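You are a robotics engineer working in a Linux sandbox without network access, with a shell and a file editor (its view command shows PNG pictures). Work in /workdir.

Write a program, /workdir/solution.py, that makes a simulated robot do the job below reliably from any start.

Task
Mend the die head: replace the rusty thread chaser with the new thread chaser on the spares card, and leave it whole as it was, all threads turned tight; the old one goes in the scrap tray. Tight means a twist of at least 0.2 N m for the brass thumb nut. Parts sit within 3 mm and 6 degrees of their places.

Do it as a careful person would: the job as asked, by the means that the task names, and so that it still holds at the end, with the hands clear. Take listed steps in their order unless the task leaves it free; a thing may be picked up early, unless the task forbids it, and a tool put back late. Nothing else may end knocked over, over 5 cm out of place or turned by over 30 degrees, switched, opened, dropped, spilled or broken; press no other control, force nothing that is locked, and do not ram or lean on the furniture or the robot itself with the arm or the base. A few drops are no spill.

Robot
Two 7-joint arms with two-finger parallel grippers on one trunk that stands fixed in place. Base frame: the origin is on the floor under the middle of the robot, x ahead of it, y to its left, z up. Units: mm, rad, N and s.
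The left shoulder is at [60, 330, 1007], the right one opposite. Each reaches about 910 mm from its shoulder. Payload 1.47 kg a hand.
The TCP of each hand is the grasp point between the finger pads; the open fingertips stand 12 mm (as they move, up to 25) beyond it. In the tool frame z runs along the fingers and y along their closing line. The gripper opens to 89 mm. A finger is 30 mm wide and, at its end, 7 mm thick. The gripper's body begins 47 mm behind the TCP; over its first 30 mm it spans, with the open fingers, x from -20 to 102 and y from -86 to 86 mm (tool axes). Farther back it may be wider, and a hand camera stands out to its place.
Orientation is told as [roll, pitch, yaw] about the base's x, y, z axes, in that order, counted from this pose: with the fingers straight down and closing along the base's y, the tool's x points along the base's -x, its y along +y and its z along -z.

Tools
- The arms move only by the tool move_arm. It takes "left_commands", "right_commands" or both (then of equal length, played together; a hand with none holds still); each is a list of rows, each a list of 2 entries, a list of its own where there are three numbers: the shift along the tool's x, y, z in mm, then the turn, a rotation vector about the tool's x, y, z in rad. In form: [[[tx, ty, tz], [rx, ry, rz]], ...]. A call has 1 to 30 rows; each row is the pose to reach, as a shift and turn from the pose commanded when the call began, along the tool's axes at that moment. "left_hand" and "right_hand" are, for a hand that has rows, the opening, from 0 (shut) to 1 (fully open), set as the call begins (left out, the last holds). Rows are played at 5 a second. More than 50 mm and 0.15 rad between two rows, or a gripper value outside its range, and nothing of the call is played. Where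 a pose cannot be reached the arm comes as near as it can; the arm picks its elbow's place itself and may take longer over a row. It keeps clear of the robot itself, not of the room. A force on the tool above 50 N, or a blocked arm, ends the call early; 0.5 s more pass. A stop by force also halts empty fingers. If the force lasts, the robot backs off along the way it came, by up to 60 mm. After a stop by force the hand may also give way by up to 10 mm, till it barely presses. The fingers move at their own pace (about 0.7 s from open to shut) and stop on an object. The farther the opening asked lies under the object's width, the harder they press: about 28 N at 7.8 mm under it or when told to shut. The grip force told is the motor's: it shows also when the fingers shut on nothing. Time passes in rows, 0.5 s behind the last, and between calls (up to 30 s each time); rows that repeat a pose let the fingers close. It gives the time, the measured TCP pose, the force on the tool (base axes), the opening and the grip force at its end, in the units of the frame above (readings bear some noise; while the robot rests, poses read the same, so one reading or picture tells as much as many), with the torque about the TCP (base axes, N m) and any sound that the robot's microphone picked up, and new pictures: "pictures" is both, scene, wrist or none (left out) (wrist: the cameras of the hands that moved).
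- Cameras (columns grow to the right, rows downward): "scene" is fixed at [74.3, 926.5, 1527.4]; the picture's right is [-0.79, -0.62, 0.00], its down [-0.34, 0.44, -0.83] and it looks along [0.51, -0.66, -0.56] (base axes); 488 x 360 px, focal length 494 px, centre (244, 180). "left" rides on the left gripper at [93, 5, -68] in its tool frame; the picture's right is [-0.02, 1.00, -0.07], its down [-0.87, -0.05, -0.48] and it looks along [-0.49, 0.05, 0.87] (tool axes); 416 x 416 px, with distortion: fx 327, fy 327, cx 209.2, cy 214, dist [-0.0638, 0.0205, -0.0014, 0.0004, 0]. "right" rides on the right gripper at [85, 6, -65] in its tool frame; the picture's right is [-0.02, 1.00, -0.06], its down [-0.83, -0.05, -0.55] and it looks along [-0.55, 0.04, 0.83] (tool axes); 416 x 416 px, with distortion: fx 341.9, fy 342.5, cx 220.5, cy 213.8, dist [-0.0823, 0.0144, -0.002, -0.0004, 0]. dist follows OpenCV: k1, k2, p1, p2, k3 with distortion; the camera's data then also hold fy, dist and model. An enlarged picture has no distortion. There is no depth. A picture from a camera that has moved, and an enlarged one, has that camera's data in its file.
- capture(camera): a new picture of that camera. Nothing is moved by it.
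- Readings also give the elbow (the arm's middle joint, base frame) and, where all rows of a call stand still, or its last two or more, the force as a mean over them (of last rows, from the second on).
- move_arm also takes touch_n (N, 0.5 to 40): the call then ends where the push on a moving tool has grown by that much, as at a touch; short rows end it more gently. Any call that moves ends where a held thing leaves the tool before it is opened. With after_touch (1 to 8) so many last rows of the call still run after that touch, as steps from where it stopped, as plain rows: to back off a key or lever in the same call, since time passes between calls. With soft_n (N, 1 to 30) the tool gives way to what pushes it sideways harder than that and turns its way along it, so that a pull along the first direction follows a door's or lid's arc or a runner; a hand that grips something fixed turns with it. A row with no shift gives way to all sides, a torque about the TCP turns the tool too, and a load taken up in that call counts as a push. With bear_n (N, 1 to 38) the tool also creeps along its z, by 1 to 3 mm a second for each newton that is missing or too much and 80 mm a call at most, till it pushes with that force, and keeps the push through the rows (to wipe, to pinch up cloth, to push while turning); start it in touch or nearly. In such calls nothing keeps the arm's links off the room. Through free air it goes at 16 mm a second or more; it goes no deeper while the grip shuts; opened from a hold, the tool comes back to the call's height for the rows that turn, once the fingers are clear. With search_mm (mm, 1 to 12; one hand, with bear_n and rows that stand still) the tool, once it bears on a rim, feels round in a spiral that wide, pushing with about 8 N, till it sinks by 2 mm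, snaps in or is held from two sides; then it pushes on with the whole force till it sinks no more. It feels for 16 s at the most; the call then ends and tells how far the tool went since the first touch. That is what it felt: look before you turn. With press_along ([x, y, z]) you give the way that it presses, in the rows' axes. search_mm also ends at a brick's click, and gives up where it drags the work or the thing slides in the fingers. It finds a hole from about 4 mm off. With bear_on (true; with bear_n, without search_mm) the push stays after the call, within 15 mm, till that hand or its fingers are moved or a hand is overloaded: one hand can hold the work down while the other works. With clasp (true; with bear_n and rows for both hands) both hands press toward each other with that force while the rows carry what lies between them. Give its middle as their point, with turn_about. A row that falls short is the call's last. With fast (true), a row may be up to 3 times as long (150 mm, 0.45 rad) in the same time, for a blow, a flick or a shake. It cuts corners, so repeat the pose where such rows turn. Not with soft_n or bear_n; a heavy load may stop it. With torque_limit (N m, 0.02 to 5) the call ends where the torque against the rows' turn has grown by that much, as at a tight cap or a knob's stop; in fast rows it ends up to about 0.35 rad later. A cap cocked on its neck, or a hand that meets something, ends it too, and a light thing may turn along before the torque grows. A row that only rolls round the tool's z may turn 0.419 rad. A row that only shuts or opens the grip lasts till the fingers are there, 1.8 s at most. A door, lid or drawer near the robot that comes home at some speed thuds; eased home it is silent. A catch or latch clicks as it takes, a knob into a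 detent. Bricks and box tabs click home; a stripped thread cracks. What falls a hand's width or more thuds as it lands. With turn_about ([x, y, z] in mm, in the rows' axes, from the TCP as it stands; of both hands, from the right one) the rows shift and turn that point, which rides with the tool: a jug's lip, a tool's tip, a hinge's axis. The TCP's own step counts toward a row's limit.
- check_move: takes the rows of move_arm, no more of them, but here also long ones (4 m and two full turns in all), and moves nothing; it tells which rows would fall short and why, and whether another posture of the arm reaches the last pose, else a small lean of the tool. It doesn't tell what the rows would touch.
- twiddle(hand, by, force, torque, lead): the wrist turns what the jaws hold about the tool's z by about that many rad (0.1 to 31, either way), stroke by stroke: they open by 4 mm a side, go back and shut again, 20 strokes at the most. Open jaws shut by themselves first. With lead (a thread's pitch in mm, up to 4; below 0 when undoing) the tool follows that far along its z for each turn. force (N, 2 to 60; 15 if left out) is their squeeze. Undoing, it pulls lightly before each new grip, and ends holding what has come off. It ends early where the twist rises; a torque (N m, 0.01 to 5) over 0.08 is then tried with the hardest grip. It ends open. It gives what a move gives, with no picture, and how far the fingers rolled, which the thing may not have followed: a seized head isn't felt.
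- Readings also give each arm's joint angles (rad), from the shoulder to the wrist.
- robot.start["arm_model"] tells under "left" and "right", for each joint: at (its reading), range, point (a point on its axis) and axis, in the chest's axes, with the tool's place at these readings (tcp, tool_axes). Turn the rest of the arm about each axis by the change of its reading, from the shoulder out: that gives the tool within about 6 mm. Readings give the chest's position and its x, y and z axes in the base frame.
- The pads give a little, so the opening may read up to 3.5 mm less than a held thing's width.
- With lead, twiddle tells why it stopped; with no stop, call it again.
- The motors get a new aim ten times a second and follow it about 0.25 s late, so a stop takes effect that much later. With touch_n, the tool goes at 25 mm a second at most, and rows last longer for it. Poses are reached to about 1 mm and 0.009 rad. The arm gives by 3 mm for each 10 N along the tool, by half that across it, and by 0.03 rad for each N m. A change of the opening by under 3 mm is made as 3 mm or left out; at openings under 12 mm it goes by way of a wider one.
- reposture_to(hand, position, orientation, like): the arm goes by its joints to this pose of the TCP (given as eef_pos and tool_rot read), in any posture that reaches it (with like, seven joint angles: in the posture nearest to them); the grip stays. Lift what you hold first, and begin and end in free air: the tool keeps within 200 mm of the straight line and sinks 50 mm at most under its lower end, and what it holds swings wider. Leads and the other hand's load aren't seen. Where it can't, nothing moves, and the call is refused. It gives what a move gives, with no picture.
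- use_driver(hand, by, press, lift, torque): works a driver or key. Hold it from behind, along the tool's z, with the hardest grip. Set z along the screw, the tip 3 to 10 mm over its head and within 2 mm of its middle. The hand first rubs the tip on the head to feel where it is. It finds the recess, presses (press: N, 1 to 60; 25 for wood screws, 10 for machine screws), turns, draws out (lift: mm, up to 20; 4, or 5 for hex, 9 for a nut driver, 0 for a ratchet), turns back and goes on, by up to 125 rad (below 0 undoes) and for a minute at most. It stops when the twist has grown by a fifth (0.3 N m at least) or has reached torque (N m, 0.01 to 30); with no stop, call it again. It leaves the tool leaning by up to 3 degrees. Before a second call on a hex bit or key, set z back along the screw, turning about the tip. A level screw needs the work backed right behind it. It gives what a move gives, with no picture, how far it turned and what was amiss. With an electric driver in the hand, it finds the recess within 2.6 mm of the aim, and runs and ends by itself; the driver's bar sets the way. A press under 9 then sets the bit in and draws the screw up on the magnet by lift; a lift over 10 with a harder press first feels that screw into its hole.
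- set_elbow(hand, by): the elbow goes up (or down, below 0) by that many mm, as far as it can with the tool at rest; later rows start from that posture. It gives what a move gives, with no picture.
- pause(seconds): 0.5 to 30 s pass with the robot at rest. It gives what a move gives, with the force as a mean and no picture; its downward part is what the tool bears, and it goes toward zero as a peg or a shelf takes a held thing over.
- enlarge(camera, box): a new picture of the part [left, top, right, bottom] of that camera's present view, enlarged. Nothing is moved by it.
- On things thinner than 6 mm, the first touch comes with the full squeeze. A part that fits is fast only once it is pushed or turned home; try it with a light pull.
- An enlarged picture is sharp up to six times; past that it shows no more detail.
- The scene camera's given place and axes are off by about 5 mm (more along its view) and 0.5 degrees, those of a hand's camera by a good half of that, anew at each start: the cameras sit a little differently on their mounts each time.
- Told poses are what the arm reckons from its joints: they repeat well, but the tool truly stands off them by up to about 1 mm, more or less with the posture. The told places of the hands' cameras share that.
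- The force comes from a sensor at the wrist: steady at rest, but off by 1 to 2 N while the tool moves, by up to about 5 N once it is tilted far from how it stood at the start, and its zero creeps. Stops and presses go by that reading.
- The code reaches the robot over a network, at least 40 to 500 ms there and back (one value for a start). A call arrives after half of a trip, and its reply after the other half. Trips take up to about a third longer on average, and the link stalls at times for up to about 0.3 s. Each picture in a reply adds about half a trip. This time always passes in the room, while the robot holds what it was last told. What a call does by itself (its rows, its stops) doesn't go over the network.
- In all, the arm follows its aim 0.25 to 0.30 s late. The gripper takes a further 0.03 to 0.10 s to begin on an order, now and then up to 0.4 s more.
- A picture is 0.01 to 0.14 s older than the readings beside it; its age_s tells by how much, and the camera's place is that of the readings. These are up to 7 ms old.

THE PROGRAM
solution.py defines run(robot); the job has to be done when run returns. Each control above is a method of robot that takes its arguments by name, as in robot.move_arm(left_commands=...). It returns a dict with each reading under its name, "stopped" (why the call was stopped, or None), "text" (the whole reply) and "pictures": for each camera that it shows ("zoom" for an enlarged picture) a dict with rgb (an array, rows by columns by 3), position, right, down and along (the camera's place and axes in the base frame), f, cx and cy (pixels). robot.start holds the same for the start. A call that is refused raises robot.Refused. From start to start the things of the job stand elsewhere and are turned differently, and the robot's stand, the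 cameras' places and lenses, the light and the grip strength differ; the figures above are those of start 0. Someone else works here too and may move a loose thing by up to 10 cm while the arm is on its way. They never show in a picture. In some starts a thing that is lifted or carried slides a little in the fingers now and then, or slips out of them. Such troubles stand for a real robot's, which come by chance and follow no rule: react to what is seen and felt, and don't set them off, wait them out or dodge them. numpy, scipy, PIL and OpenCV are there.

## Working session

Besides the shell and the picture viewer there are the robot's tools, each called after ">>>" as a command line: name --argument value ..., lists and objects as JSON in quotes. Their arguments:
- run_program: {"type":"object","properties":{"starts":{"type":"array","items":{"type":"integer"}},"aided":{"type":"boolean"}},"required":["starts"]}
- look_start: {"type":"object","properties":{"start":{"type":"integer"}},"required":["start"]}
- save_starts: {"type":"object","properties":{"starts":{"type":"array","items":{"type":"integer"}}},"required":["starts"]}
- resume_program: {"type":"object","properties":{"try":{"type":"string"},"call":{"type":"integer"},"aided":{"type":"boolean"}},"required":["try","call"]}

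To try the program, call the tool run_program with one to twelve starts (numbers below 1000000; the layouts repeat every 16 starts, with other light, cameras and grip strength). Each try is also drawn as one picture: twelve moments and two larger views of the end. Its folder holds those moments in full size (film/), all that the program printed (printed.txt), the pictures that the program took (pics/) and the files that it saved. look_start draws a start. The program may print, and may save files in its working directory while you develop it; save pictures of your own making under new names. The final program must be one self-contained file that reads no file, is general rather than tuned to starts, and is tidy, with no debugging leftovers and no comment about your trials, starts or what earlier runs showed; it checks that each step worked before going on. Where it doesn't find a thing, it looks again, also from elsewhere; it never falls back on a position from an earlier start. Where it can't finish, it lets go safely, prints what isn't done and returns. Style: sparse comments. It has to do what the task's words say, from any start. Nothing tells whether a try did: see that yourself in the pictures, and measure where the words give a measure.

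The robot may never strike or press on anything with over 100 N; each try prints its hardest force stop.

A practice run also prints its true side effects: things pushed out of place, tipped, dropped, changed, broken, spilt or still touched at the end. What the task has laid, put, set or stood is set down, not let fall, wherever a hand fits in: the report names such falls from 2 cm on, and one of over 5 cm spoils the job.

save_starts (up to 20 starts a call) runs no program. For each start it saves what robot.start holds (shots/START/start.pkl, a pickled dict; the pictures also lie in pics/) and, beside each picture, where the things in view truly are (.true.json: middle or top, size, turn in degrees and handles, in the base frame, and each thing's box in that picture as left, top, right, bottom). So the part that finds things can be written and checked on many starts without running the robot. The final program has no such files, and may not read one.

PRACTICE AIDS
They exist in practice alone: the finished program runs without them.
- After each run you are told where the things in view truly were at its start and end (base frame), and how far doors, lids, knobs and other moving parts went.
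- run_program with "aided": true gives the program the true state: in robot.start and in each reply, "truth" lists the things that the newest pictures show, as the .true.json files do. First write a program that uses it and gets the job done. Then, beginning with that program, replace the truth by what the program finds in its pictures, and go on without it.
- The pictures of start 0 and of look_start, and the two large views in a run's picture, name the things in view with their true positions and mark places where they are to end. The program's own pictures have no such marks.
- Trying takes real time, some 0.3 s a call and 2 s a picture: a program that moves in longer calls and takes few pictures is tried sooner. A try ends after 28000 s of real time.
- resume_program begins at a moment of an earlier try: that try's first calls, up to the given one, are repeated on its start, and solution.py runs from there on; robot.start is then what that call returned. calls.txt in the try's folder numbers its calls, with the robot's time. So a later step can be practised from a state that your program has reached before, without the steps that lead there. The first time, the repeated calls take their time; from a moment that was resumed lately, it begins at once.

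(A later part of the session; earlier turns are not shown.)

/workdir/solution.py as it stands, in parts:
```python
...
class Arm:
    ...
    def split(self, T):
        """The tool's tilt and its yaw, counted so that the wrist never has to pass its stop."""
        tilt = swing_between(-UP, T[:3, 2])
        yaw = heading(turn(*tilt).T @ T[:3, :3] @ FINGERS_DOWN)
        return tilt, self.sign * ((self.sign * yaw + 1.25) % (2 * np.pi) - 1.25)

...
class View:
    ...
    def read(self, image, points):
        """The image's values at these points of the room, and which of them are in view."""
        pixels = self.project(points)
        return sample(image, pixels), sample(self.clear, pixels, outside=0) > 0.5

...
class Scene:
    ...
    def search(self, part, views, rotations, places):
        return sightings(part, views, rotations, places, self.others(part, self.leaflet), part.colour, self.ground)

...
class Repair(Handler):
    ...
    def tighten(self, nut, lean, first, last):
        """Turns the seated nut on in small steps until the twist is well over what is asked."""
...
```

>>> run_program --starts '[179,180,181,182,183,184,185,186,187,188,189,190]'

```text
start 179: the program ran to its end; ended at 958 s after 549 calls; force stops 0; side effects: none; picture: runs/042_start179/film.png
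truly, at the start (base frame, mm): die head body middle [666.0, 125.0, 778.0], turned -9.0 degrees; thread chaser middle [652.0, 145.0, 783.0], turned 126.0 degrees; thread chaser middle [588.0, -48.0, 759.0], turned 99.0 degrees; die head cover middle [666.0, 125.0, 802.0], turned -9.0 degrees; brass thumb nut middle [629.0, 131.0, 811.0], turned -49.0 degrees; brass thumb nut middle [703.0, 119.0, 810.0], turned 73.0 degrees; rusty thread chaser middle [646.0, 111.0, 783.0], turned -144.0 degrees; scrap tray top [625.0, 357.0, 753.0], turned -76.0 degrees; scrap tray middle [625.0, 357.0, 761.0], turned -76.0 degrees; spares card middle [696.0, -75.0, 752.0], turned -49.0 degrees
truly, at the end (base frame, mm): die head body middle [666.0, 125.0, 778.0], turned -9.0 degrees; thread chaser middle [651.0, 145.0, 783.0], turned 125.0 degrees; die head cover middle [666.0, 125.0, 802.0], turned -10.0 degrees; brass thumb nut middle [629.0, 131.0, 810.0], turned 57.0 degrees; brass thumb nut middle [703.0, 119.0, 810.0], turned -158.0 degrees; rusty thread chaser middle [625.0, 357.0, 763.0], turned -144.0 degrees; scrap tray top [625.0, 357.0, 753.0], turned -76.0 degrees; scrap tray middle [625.0, 357.0, 761.0], turned -76.0 degrees
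mishap: the thumb nut is no longer under the hand
done: the die head is mended

start 180: the program ran to its end; ended at 974 s after 495 calls; force stops 0; side effects: none; picture: runs/042_start180/film.png
truly, at the start (base frame, mm): die head body middle [624.0, -6.0, 773.0], turned -85.0 degrees; thread chaser middle [700.0, -160.0, 753.0], turned -109.0 degrees; thread chaser middle [604.0, 10.0, 779.0], turned 140.0 degrees; die head cover middle [624.0, -6.0, 798.0], turned -85.0 degrees; brass thumb nut middle [620.0, 33.0, 807.0], turned -85.0 degrees; brass thumb nut middle [627.0, -45.0, 807.0], turned -85.0 degrees; scrap tray top [677.0, 210.0, 747.0], turned 136.0 degrees; spares card middle [624.0, -126.0, 746.0], turned -101.0 degrees; scrap tray middle [677.0, 210.0, 755.0], turned 136.0 degrees
truly, at the end (base frame, mm): die head body middle [623.0, -6.0, 773.0], turned -85.0 degrees; thread chaser middle [604.0, 10.0, 779.0], turned 140.0 degrees; die head cover middle [624.0, -6.0, 798.0], turned -84.0 degrees; brass thumb nut middle [620.0, 33.0, 807.0], turned -42.0 degrees; brass thumb nut middle [627.0, -45.0, 807.0], turned -47.0 degrees; rusty thread chaser middle [678.0, 210.0, 757.0], turned -160.0 degrees; scrap tray top [677.0, 210.0, 747.0], turned 136.0 degrees; scrap tray middle [677.0, 210.0, 755.0], turned 136.0 degrees; spares card middle [624.0, -126.0, 746.0], turned -101.0 degrees
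mishap: the cover slipped out of the fingers
done: the die head is mended

start 181: the program ran to its end; ended at 1588 s after 693 calls; force stops 0; side effects: none; picture: runs/042_start181/film.png
truly, at the start (base frame, mm): die head body middle [686.0, -42.0, 774.0], turned -96.0 degrees; thread chaser middle [574.0, -56.0, 756.0], turned 53.0 degrees; die head cover middle [686.0, -42.0, 798.0], turned -96.0 degrees; brass thumb nut middle [690.0, -5.0, 809.0], turned 108.0 degrees; brass thumb nut middle [682.0, -79.0, 808.0], turned -114.0 degrees; scrap tray top [629.0, 161.0, 750.0], turned -124.0 degrees; scrap tray middle [629.0, 161.0, 758.0], turned -124.0 degrees; spares card middle [627.0, -214.0, 749.0], turned -98.0 degrees
truly, at the end (base frame, mm): die head body middle [686.0, -42.0, 774.0], turned -96.0 degrees; thread chaser middle [705.0, -26.0, 780.0], turned 39.0 degrees; die head cover middle [685.0, -41.0, 798.0], turned -96.0 degrees; brass thumb nut middle [690.0, -5.0, 807.0], turned -60.0 degrees; brass thumb nut middle [682.0, -79.0, 807.0], turned 27.0 degrees; rusty thread chaser middle [632.0, 163.0, 760.0], turned 38.0 degrees; scrap tray top [629.0, 161.0, 750.0], turned -124.0 degrees; spares card middle [627.0, -214.0, 749.0], turned -98.0 degrees; scrap tray middle [629.0, 161.0, 758.0], turned -124.0 degrees
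mishap: the rusty thread chaser slipped out of the fingers
done: the die head is mended

start 182: the program ran to its end; ended at 883 s after 518 calls; force stops 0; side effects: none; picture: runs/042_start182/film.png
truly, at the start (base frame, mm): die head body middle [646.0, -127.0, 769.0], turned -68.0 degrees; thread chaser middle [562.0, -1.0, 749.0], turned -99.0 degrees; die head cover middle [645.0, -127.0, 794.0], turned -69.0 degrees; brass thumb nut middle [631.0, -91.0, 804.0], turned -83.0 degrees; brass thumb nut middle [660.0, -164.0, 804.0], turned -127.0 degrees; scrap tray top [686.0, 94.0, 742.0], turned -117.0 degrees; scrap tray middle [686.0, 94.0, 750.0], turned -117.0 degrees; spares card middle [661.0, -309.0, 742.0], turned -53.0 degrees
truly, at the end (base frame, mm): die head body middle [646.0, -127.0, 769.0], turned -69.0 degrees; thread chaser middle [635.0, -151.0, 775.0], turned -114.0 degrees; thread chaser middle [656.0, -103.0, 775.0], turned 66.0 degrees; die head cover middle [645.0, -127.0, 794.0], turned -69.0 degrees; brass thumb nut middle [631.0, -91.0, 803.0], turned 51.0 degrees; brass thumb nut middle [660.0, -164.0, 803.0], turned 65.0 degrees; rusty thread chaser middle [687.0, 93.0, 753.0], turned 37.0 degrees; scrap tray top [686.0, 94.0, 742.0], turned -117.0 degrees; spares card middle [661.0, -309.0, 742.0], turned -53.0 degrees; scrap tray middle [686.0, 94.0, 750.0], turned -117.0 degrees
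done: the die head is mended

start 183: the program ran to its end; ended at 1008 s after 594 calls; force stops 0; side effects: none; picture: runs/042_start183/film.png
truly, at the start (base frame, mm): die head body middle [651.0, -39.0, 767.0], turned -78.0 degrees; thread chaser middle [637.0, -61.0, 773.0], turned -123.0 degrees; thread chaser middle [693.0, -236.0, 748.0], turned -124.0 degrees; thread chaser middle [629.0, -25.0, 773.0], turned 147.0 degrees; die head cover middle [651.0, -39.0, 793.0], turned -78.0 degrees; brass thumb nut middle [643.0, -1.0, 804.0], turned 178.0 degrees; brass thumb nut middle [660.0, -77.0, 802.0], turned 35.0 degrees; scrap tray top [613.0, 252.0, 741.0], turned -109.0 degrees; spares card middle [673.0, -163.0, 740.0], turned -75.0 degrees; scrap tray middle [613.0, 252.0, 749.0], turned -109.0 degrees
truly, at the end (base frame, mm): die head body middle [651.0, -39.0, 767.0], turned -78.0 degrees; thread chaser middle [630.0, -25.0, 773.0], turned 147.0 degrees; die head cover middle [651.0, -38.0, 793.0], turned -78.0 degrees; brass thumb nut middle [643.0, -1.0, 801.0], turned -68.0 degrees; brass thumb nut middle [660.0, -77.0, 802.0], turned 30.0 degrees; rusty thread chaser middle [614.0, 253.0, 752.0], turned 27.0 degrees; scrap tray top [613.0, 252.0, 741.0], turned -109.0 degrees; scrap tray middle [613.0, 252.0, 749.0], turned -109.0 degrees; spares card middle [673.0, -163.0, 740.0], turned -75.0 degrees
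done: the die head is mended

start 184: the program ran to its end; ended at 865 s after 507 calls; force stops 0; side effects: none; picture: runs/042_start184/film.png
truly, at the start (base frame, mm): die head body middle [648.0, 70.0, 761.0], turned -105.0 degrees; thread chaser middle [674.0, 184.0, 741.0], turned 121.0 degrees; die head cover middle [648.0, 70.0, 786.0], turned -105.0 degrees; brass thumb nut middle [659.0, 107.0, 794.0], turned -105.0 degrees; brass thumb nut middle [638.0, 32.0, 794.0], turned -105.0 degrees; scrap tray top [603.0, 322.0, 734.0], turned -74.0 degrees; spares card middle [643.0, -91.0, 733.0], turned -95.0 degrees; scrap tray middle [603.0, 322.0, 743.0], turned -74.0 degrees
truly, at the end (base frame, mm): die head body middle [648.0, 70.0, 761.0], turned -105.0 degrees; thread chaser middle [636.0, 92.0, 766.0], turned 120.0 degrees; die head cover middle [649.0, 69.0, 786.0], turned -106.0 degrees; brass thumb nut middle [659.0, 107.0, 794.0], turned -47.0 degrees; brass thumb nut middle [638.0, 32.0, 795.0], turned 105.0 degrees; rusty thread chaser middle [604.0, 323.0, 745.0], turned 30.0 degrees; scrap tray top [603.0, 322.0, 734.0], turned -74.0 degrees; scrap tray middle [603.0, 322.0, 743.0], turned -74.0 degrees; spares card middle [643.0, -91.0, 733.0], turned -95.0 degrees
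done: the die head is mended

start 185: the program ran to its end; ended at 1042 s after 588 calls; force stops 0; side effects: none; picture: runs/042_start185/film.png
truly, at the start (base frame, mm): die head body middle [676.0, -2.0, 777.0], turned -160.0 degrees; thread chaser middle [652.0, 8.0, 783.0], turned 155.0 degrees; thread chaser middle [676.0, -233.0, 757.0], turned -156.0 degrees; die head cover middle [676.0, -3.0, 802.0], turned -160.0 degrees; brass thumb nut middle [712.0, 11.0, 811.0], turned -160.0 degrees; brass thumb nut middle [639.0, -16.0, 812.0], turned 123.0 degrees; scrap tray top [672.0, 239.0, 751.0], turned 18.0 degrees; spares card middle [616.0, -165.0, 750.0], turned -69.0 degrees; scrap tray middle [672.0, 239.0, 759.0], turned 18.0 degrees
truly, at the end (base frame, mm): die head body middle [675.0, -2.0, 777.0], turned -160.0 degrees; thread chaser middle [652.0, 9.0, 783.0], turned 155.0 degrees; die head cover middle [675.0, -1.0, 802.0], turned -160.0 degrees; brass thumb nut middle [712.0, 12.0, 811.0], turned -123.0 degrees; brass thumb nut middle [639.0, -16.0, 811.0], turned 59.0 degrees; rusty thread chaser middle [672.0, 239.0, 761.0], turned 35.0 degrees; scrap tray top [672.0, 239.0, 751.0], turned 18.0 degrees; spares card middle [616.0, -165.0, 750.0], turned -69.0 degrees; scrap tray middle [672.0, 239.0, 759.0], turned 18.0 degrees
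done: the die head is mended

start 186: the program ran to its end; ended at 1403 s after 792 calls; force stops 0; side effects: none; picture: runs/042_start186/film.png
truly, at the start (base frame, mm): die head body middle [640.0, -26.0, 767.0], turned -109.0 degrees; thread chaser middle [726.0, 65.0, 748.0], turned -77.0 degrees; thread chaser middle [629.0, -3.0, 773.0], turned 116.0 degrees; die head cover middle [640.0, -26.0, 792.0], turned -109.0 degrees; brass thumb nut middle [653.0, 10.0, 802.0], turned -128.0 degrees; brass thumb nut middle [628.0, -62.0, 800.0], turned -109.0 degrees; scrap tray top [646.0, 174.0, 741.0], turned -58.0 degrees; scrap tray middle [646.0, 174.0, 750.0], turned -58.0 degrees
truly, at the end (base frame, mm): die head body middle [640.0, -26.0, 767.0], turned -108.0 degrees; thread chaser middle [663.0, -15.0, 773.0], turned 26.0 degrees; thread chaser middle [629.0, -4.0, 773.0], turned 117.0 degrees; die head cover middle [640.0, -26.0, 792.0], turned -109.0 degrees; brass thumb nut middle [652.0, 10.0, 800.0], turned -34.0 degrees; brass thumb nut middle [628.0, -62.0, 801.0], turned 118.0 degrees; rusty thread chaser middle [648.0, 176.0, 752.0], turned 26.0 degrees; scrap tray top [647.0, 175.0, 741.0], turned -58.0 degrees; spares card middle [622.0, -258.0, 741.0], turned -39.0 degrees; scrap tray middle [647.0, 175.0, 750.0], turned -58.0 degrees
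mishap: the thumb nut slipped out of the fingers
mishap: the fingers met something beside the thumb nut
mishap: the thumb nut slipped out of the fingers
mishap: the thumb nut is no longer under the hand
done: the die head is mended

start 187: the program ran to its end; ended at 832 s after 497 calls; force stops 0; side effects: none; picture: runs/042_start187/film.png
truly, at the start (base frame, mm): die head body middle [679.0, 15.0, 763.0], turned -75.0 degrees; thread chaser middle [592.0, -46.0, 744.0], turned -64.0 degrees; thread chaser middle [658.0, 28.0, 768.0], turned 150.0 degrees; die head cover middle [679.0, 15.0, 787.0], turned -75.0 degrees; brass thumb nut middle [670.0, 52.0, 797.0], turned 4.0 degrees; brass thumb nut middle [689.0, -21.0, 797.0], turned 33.0 degrees; scrap tray top [626.0, 229.0, 737.0], turned -103.0 degrees; scrap tray middle [626.0, 229.0, 745.0], turned -103.0 degrees
truly, at the end (base frame, mm): die head body middle [679.0, 16.0, 763.0], turned -75.0 degrees; thread chaser middle [701.0, 3.0, 768.0], turned -30.0 degrees; thread chaser middle [658.0, 28.0, 768.0], turned 150.0 degrees; die head cover middle [679.0, 16.0, 787.0], turned -75.0 degrees; brass thumb nut middle [669.0, 52.0, 796.0], turned 9.0 degrees; brass thumb nut middle [689.0, -21.0, 796.0], turned 69.0 degrees; rusty thread chaser middle [628.0, 231.0, 748.0], turned 30.0 degrees; scrap tray top [626.0, 229.0, 737.0], turned -103.0 degrees; scrap tray middle [626.0, 229.0, 745.0], turned -103.0 degrees; spares card middle [692.0, -143.0, 736.0], turned -111.0 degrees
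mishap: the thumb nut is no longer under the hand
done: the die head is mended

start 188: the program ran to its end; ended at 1066 s after 577 calls; force stops 0; side effects: none; picture: runs/042_start188/film.png
truly, at the start (base frame, mm): die head body middle [660.0, 27.0, 759.0], turned -124.0 degrees; thread chaser middle [631.0, -85.0, 741.0], turned -54.0 degrees; die head cover middle [660.0, 27.0, 783.0], turned -124.0 degrees; brass thumb nut middle [681.0, 58.0, 793.0], turned -177.0 degrees; brass thumb nut middle [640.0, -4.0, 794.0], turned 165.0 degrees; scrap tray top [607.0, 179.0, 734.0], turned -59.0 degrees; spares card middle [619.0, -159.0, 733.0], turned -95.0 degrees; scrap tray middle [607.0, 179.0, 742.0], turned -59.0 degrees
truly, at the end (base frame, mm): die head body middle [660.0, 27.0, 759.0], turned -124.0 degrees; thread chaser middle [655.0, 51.0, 765.0], turned 100.0 degrees; die head cover middle [660.0, 27.0, 783.0], turned -124.0 degrees; brass thumb nut middle [681.0, 57.0, 792.0], turned 10.0 degrees; brass thumb nut middle [639.0, -4.0, 792.0], turned 37.0 degrees; rusty thread chaser middle [607.0, 180.0, 745.0], turned 11.0 degrees; scrap tray top [607.0, 179.0, 734.0], turned -59.0 degrees; scrap tray middle [607.0, 179.0, 742.0], turned -59.0 degrees; spares card middle [619.0, -159.0, 733.0], turned -95.0 degrees
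done: the die head is mended

start 189: the program ran to its end; ended at 1193 s after 580 calls; force stops 0; side effects: none; picture: runs/042_start189/film.png
truly, at the start (base frame, mm): die head body middle [713.0, -99.0, 770.0], turned -80.0 degrees; thread chaser middle [599.0, -160.0, 751.0], turned 148.0 degrees; thread chaser middle [693.0, -84.0, 775.0], turned 145.0 degrees; die head cover middle [714.0, -99.0, 794.0], turned -80.0 degrees; brass thumb nut middle [707.0, -62.0, 802.0], turned -80.0 degrees; brass thumb nut middle [720.0, -135.0, 803.0], turned 118.0 degrees; scrap tray top [687.0, 163.0, 745.0], turned -96.0 degrees; scrap tray middle [687.0, 163.0, 753.0], turned -96.0 degrees
truly, at the end (base frame, mm): die head body middle [713.0, -99.0, 770.0], turned -80.0 degrees; thread chaser middle [693.0, -85.0, 775.0], turned 145.0 degrees; die head cover middle [713.0, -98.0, 794.0], turned -80.0 degrees; brass thumb nut middle [707.0, -62.0, 802.0], turned 3.0 degrees; brass thumb nut middle [720.0, -135.0, 803.0], turned -42.0 degrees; rusty thread chaser middle [687.0, 163.0, 755.0], turned 56.0 degrees; scrap tray top [687.0, 163.0, 745.0], turned -96.0 degrees; spares card middle [710.0, -263.0, 744.0], turned -106.0 degrees; scrap tray middle [687.0, 163.0, 753.0], turned -96.0 degrees
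mishap: the rusty thread chaser slipped out of the fingers
done: the die head is mended

start 190: the program ran to its end; ended at 1036 s after 581 calls; force stops 0; side effects: none; picture: runs/042_start190/film.png
truly, at the start (base frame, mm): die head body middle [660.0, -109.0, 766.0], turned -64.0 degrees; thread chaser middle [591.0, 9.0, 747.0], turned -125.0 degrees; thread chaser middle [637.0, -102.0, 771.0], turned 161.0 degrees; die head cover middle [660.0, -109.0, 790.0], turned -64.0 degrees; brass thumb nut middle [644.0, -76.0, 798.0], turned -64.0 degrees; brass thumb nut middle [677.0, -142.0, 800.0], turned 55.0 degrees; scrap tray top [684.0, 61.0, 741.0], turned -92.0 degrees; spares card middle [635.0, -341.0, 740.0], turned -42.0 degrees; scrap tray middle [684.0, 61.0, 749.0], turned -92.0 degrees
truly, at the end (base frame, mm): die head body middle [660.0, -109.0, 766.0], turned -64.0 degrees; thread chaser middle [652.0, -132.0, 771.0], turned -109.0 degrees; thread chaser middle [637.0, -102.0, 771.0], turned 161.0 degrees; die head cover middle [660.0, -109.0, 790.0], turned -64.0 degrees; brass thumb nut middle [644.0, -76.0, 798.0], turned 31.0 degrees; brass thumb nut middle [677.0, -142.0, 798.0], turned 157.0 degrees; rusty thread chaser middle [686.0, 61.0, 751.0], turned -138.0 degrees; scrap tray top [684.0, 61.0, 741.0], turned -92.0 degrees; spares card middle [635.0, -341.0, 740.0], turned -42.0 degrees
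mishap: the cover slipped out of the fingers
mishap: the new thread chaser does not sit right
done: the die head is mended
```

```bash
cd /workdir && python3 - <<'E'
import glob,cv2,numpy as np,re
ims=[]
for k in range(179,191):
    P=sorted(glob.glob(f'runs/042_start{k}/pics/*_zoom.png'),key=lambda p:int(p.split('/')[-1].split('_')[0]))
    for p in (P[-4],P[-1]):
        im=cv2.resize(cv2.imread(p),(200,200),interpolation=cv2.INTER_AREA); cv2.putText(im,str(k),(3,14),0,0.5,(0,255,255),1); ims.append(im)
cv2.imwrite('pics/end.png',np.vstack([np.hstack(ims[i:i+6]) for i in range(0,24,6)]))
T=[]
for f in sorted(glob.glob('runs/041_*/log.txt')):
    for blk in re.findall(r'> tighten(.*?)> release',open(f).read(),re.S):
        M=[float(x) for x in re.findall(r' M (\S+) w',blk)]
        T.append(round(M[-1]-M[2],2))
print(len(T),min(T),max(T))
E
cmp solution.py runs/042_start179/solution.py && echo "solution.py is the version that ran"
```

```text
24 0.16 0.39
solution.py is the version that ran
```

View /workdir/pics/end.png

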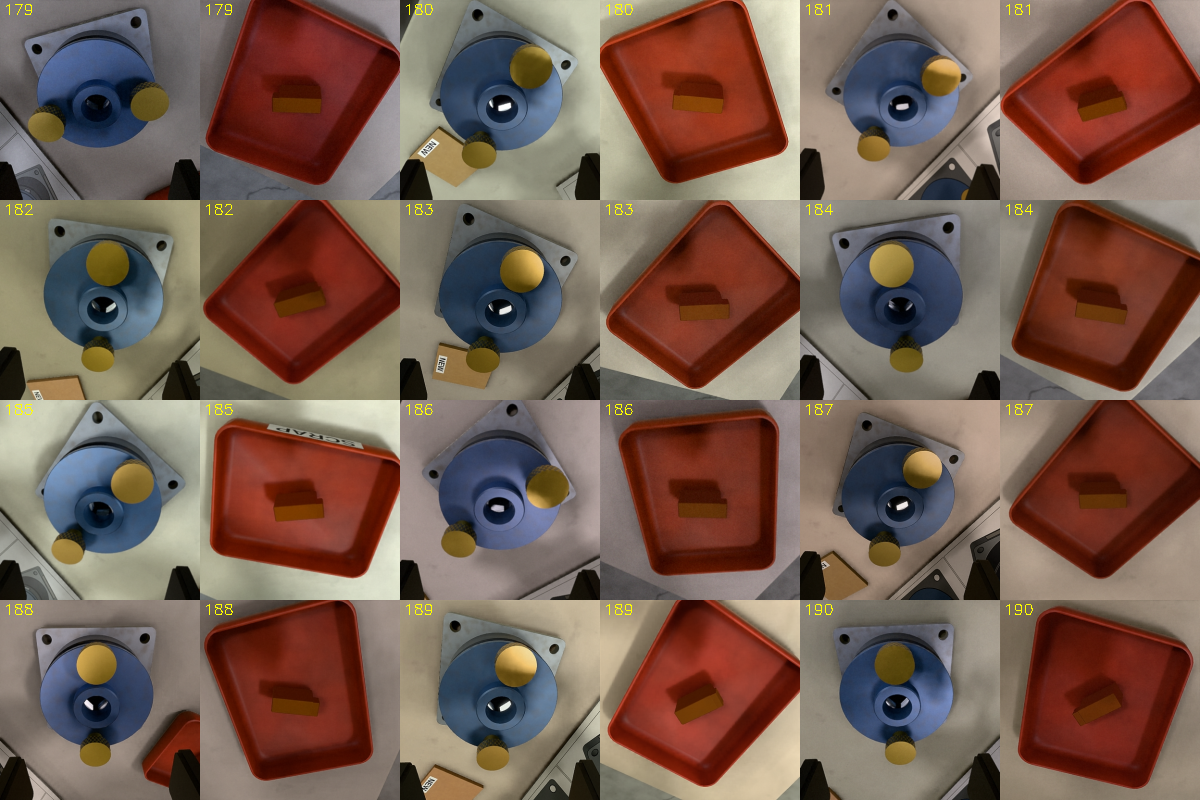

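```bash
cd /workdir && python3 - <<'E'
import glob,re
P=[]
for f in sorted(glob.glob('runs/041_*/log.txt')+glob.glob('runs/038_*/log.txt')+glob.glob('runs/037_*/log.txt')):
    for blk in re.findall(r'> tighten(.*?)> release',open(f).read(),re.S):
        M=[float(x) for x in re.findall(r' M (\S+) w',blk)]
        P.append(round(max(M[3:])-M[2],2))
        if M[-1]-M[2]<0.3: print(f.split('/')[1],M,re.findall(r' w (\S+ \S+) j',blk)[2::4],blk.split('\n')[0][-22:])
print(len(P),sorted(P)[:6],max(P))
E
```

```text
037_start137 [0.0, -0.02, -0.03, 0.09, 0.12, 0.13, 0.13, 0.15, 0.2, 0.18, 0.21, 0.21, 0.24, 0.28, 0.21, 0.24, 0.18, 0.21, 0.17] ['26.9 27.1', '26.9 27.9', '26.9 28.0', '27.2 28.4', '26.9 27.7']  t0.0] 0.30 0.80 -0.60
037_start140 [0.05, 0.05, 0.08, 0.13, 0.18, 0.2, 0.2, 0.21, 0.25, 0.22, 0.27, 0.29, 0.31, 0.38, 0.32, 0.39, 0.39, 0.38, 0.33] ['25.7 27.8', '25.7 28.1', '25.7 28.0', '25.7 28.2', '25.9 28.3'] 0.0 t0.0] 0 2.10 -0.70
037_start142 [-0.02, -0.01, -0.02, 0.12, 0.13, 0.13, 0.13, 0.17, 0.21, 0.18, 0.19, 0.16, 0.17, 0.23, 0.28, 0.28, 0.26, 0.25, 0.21] ['25.6 27.7', '25.6 28.8', '25.6 27.2', '25.6 27.9', '25.6 28.0'] 0.0 t0.0] 0 0.60 -2.20
037_start143 [-0.02, -0.03, -0.03, 0.12, 0.12, 0.1, 0.12, 0.15, 0.16, 0.17, 0.17, 0.17, 0.17, 0.22, 0.23, 0.2, 0.25, 0.17, 0.16] ['25.9 28.0', '25.9 28.3', '25.6 27.8', '25.6 27.8', '25.6 28.4'] 0.0 t0.0] 0 2.40 -0.40
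037_start144 [0.01, 0.01, 0.02, 0.14, 0.16, 0.17, 0.18, 0.18, 0.21, 0.24, 0.22, 0.19, 0.24, 0.29, 0.29, 0.26, 0.26, 0.3, 0.23] ['27.2 27.7', '27.2 27.8', '27.2 27.7', '27.2 28.1', '27.2 28.1'] 0.0 t0.0] 0 2.30 -0.50
038_start147 [0.0, 0.0, -0.01, 0.01, 0.08, 0.1, 0.14, 0.11, 0.22, 0.19, 0.1, 0.17, 0.19, 0.22, 0.25, 0.24, 0.18, 0.19, 0.25] ['26.0 27.7', '26.0 28.3', '26.0 28.0', '26.0 27.9', '25.5 28.6'] 0.0 t0.0] 0 2.30 -0.50
038_start153 [0.05, 0.03, 0.04, 0.14, 0.16, 0.18, 0.19, 0.24, 0.24, 0.25, 0.31, 0.28, 0.29, 0.25, 0.28, 0.26, 0.24, 0.28, 0.32] ['26.9 27.9', '26.9 27.7', '26.9 28.3', '27.2 27.5', '26.9 27.7']  t0.0] 0.30 0.80 -0.60
038_start154 [0.0, 0.0, 0.03, 0.13, 0.16, 0.17, 0.16, 0.21, 0.22, 0.24, 0.23, 0.33, 0.24, 0.22, 0.27, 0.19, 0.25, 0.31, 0.3] ['25.9 27.5', '25.9 27.8', '26.3 27.4', '26.6 27.8', '26.3 28.2'] 0.0 t0.0] 0 2.20 -0.60
038_start154 [0.02, 0.0, 0.02, 0.11, 0.11, 0.13, 0.16, 0.2, 0.2, 0.25, 0.23, 0.26, 0.27, 0.31, 0.2, 0.25, 0.27, 0.23, 0.31] ['26.6 27.3', '26.6 28.1', '26.6 28.5', '26.3 28.2', '26.3 28.1'] 0.0 t0.0] 0 0.60 -2.20
038_start155 [-0.01, 0.0, 0.02, 0.09, 0.14, 0.15, 0.18, 0.15, 0.2, 0.23, 0.22, 0.27, 0.31, 0.29, 0.33, 0.34, 0.27, 0.3, 0.24] ['26.0 28.0', '26.0 27.8', '26.0 27.9', '26.5 28.2', '26.5 27.6'] 0.0 t0.0] 0 0.60 -2.20
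041_start165 [0.02, 0.02, 0.0, 0.1, 0.13, 0.17, 0.19, 0.21, 0.27, 0.25, 0.27, 0.27, 0.24, 0.27, 0.17, 0.19, 0.25, 0.27, 0.28] ['25.5 27.8', '25.5 28.0', '25.5 27.7', '25.9 27.7', '25.5 28.7']  t0.0] 0.20 0.60 -1.00
041_start165 [0.02, 0.01, 0.09, 0.2, 0.14, 0.18, 0.19, 0.18, 0.2, 0.19, 0.2, 0.26, 0.27, 0.27, 0.31, 0.32, 0.34, 0.34, 0.37] ['25.5 28.2', '25.5 27.9', '25.5 28.1', '25.5 27.6', '25.5 28.2'] 0.0 t0.0] 0 0.50 -2.30
041_start168 [0.01, 0.01, 0.01, 0.17, 0.16, 0.17, 0.23, 0.31, 0.24, 0.24, 0.19, 0.25, 0.28, 0.33, 0.28, 0.29, 0.28, 0.2, 0.3] ['27.3 27.9', '27.3 28.0', '26.9 27.9', '27.3 28.1', '26.9 27.4'] 0.0 t0.0] 0 2.30 -0.50
041_start170 [-0.01, -0.01, -0.01, 0.11, 0.14, 0.13, 0.14, 0.15, 0.19, 0.23, 0.17, 0.22, 0.17, 0.2, 0.24, 0.26, 0.26, 0.2, 0.21] ['26.9 27.9', '26.9 28.1', '26.4 27.8', '26.4 27.8', '26.4 27.7'] 0.0 t0.0] 0 2.20 -0.60
041_start171 [0.03, 0.03, 0.03, 0.17, 0.19, 0.19, 0.22, 0.26, 0.25, 0.27, 0.3, 0.3, 0.3, 0.28, 0.23, 0.24, 0.29, 0.28, 0.19] ['25.9 27.7', '25.9 27.9', '26.5 27.9', '26.5 28.0', '26.5 28.1'] 0.0 t0.0] 0 2.20 -0.60
041_start172 [0.0, -0.01, 0.02, 0.12, 0.12, 0.12, 0.14, 0.17, 0.19, 0.26, 0.22, 0.19, 0.28, 0.33, 0.34, 0.29, 0.3, 0.22, 0.29] ['25.5 27.8', '25.5 28.2', '25.5 27.8', '25.5 27.8', '25.5 28.3'] 0.0 t0.0] 0 2.10 -0.70
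041_start174 [-0.01, -0.01, -0.01, 0.1, 0.16, 0.12, 0.1, 0.14, 0.16, 0.18, 0.2, 0.22, 0.2, 0.29, 0.25, 0.23, 0.25, 0.18, 0.21] ['25.7 28.1', '25.7 28.2', '25.1 27.3', '25.7 27.9', '25.7 27.9'] 0.0 t0.0] 0 0.60 -2.20
041_start174 [0.0, -0.02, 0.01, 0.11, 0.12, 0.1, 0.18, 0.22, 0.15, 0.17, 0.2, 0.18, 0.25, 0.24, 0.26, 0.28, 0.28, 0.28, 0.28] ['25.7 28.3', '25.7 28.1', '25.1 28.4', '25.7 27.7', '25.7 28.0'] 0.0 t0.0] 0 0.40 -2.40
041_start175 [0.02, 0.02, 0.02, 0.18, 0.16, 0.25, 0.18, 0.2, 0.27, 0.23, 0.22, 0.24, 0.31, 0.27, 0.25, 0.22, 0.2, 0.23, 0.27] ['26.1 27.5', '25.5 27.1', '25.5 28.0', '26.1 28.0', '25.5 28.1'] 0.0 t0.0] 0 2.40 -0.40
041_start176 [0.0, 0.0, 0.0, 0.18, 0.12, 0.17, 0.16, 0.17, 0.17, 0.22, 0.23, 0.24, 0.27, 0.31, 0.18, 0.29, 0.25, 0.21, 0.27] ['27.3 27.6', '27.3 28.0', '26.7 27.7', '27.3 27.9', '26.7 27.9'] 0.0 t0.0] 0 2.30 -0.50
041_start177 [0.02, 0.03, 0.02, 0.16, 0.17, 0.2, 0.2, 0.27, 0.23, 0.22, 0.29, 0.28, 0.31, 0.27, 0.26, 0.22, 0.27, 0.3, 0.3] ['26.8 28.3', '26.4 27.6', '26.8 28.2', '26.8 27.9', '26.8 28.2'] 0.0 t0.0] 0 2.30 -0.50
041_start178 [0.01, 0.01, 0.04, 0.14, 0.17, 0.21, 0.22, 0.21, 0.32, 0.26, 0.28, 0.29, 0.34, 0.35, 0.31, 0.33, 0.27, 0.22, 0.28] ['27.5 28.0', '27.5 27.4', '27.5 27.5', '28.1 27.7', '27.5 28.1'] 0.0 t0.0] 0 2.30 -0.50
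60 [0.26, 0.27, 0.27, 0.27, 0.28, 0.28] 0.41
```

```bash
cd /workdir && python3 - <<'E'
import glob,re,numpy as np
P=[]
for f in sorted(glob.glob('runs/041_*/log.txt')+glob.glob('runs/038_*/log.txt')+glob.glob('runs/037_*/log.txt')):
    for blk in re.findall(r'> tighten(.*?)> release',open(f).read(),re.S):
        ax=np.array(re.search(r'@\[(\S+) (\S+)',blk).groups(),float)
        R=re.findall(r'[lr] \d+ \[(\S+) (\S+) .*? F \[(.*?)\] M (\S+) w',blk)
        p=np.array([r[:2] for r in R],float)-ax; F=np.array([r[2].split() for r in R],float); M=np.array([r[3] for r in R],float)
        F-=F[1]; T=M-M[1]+p[:,0]*F[:,1]-p[:,1]*F[:,0]
        P.append((round(T[3:].max(),2),f.split('/')[1]))
print(len(P),[(float(a),b) for a,b in sorted(P)[:4]],max(P)[0])
E
cmp solution.py runs/042_start190/solution.py && echo unchanged
```

```text
60 [(-0.07, '038_start154'), (0.15, '038_start152'), (0.18, '038_start145'), (0.22, '038_start147')] 11.65
unchanged
```

```bash
cd /workdir && python3 - <<'E'
import glob,re,numpy as np
P=[]
for f in sorted(glob.glob('runs/041_*/log.txt')+glob.glob('runs/038_*/log.txt')+glob.glob('runs/037_*/log.txt')):
    for blk in re.findall(r'> tighten(.*?)> release',open(f).read(),re.S):
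        ax=np.array(re.search(r'@\[(\S+) (\S+)',blk).groups(),float)
        R=re.findall(r'[lr] \d+ \[(\S+) (\S+) .*? F \[(.*?)\] M (\S+) w',blk)
        p=(np.array([r[:2] for r in R],float)-ax)/1000; F=np.array([r[2].split() for r in R],float); M=np.array([r[3] for r in R],float)
        F-=F[1]; T=M-M[1]+p[:,0]*F[:,1]-p[:,1]*F[:,0]
        P.append((round(T[3:].max(),2),f.split('/')[1]))
print(len(P),[(float(a),b) for a,b in sorted(P)[:4]],max(P)[0])
E
```

```text
60 [(0.25, '038_start147'), (0.26, '041_start165'), (0.27, '041_start170'), (0.27, '041_start171')] 0.43
```

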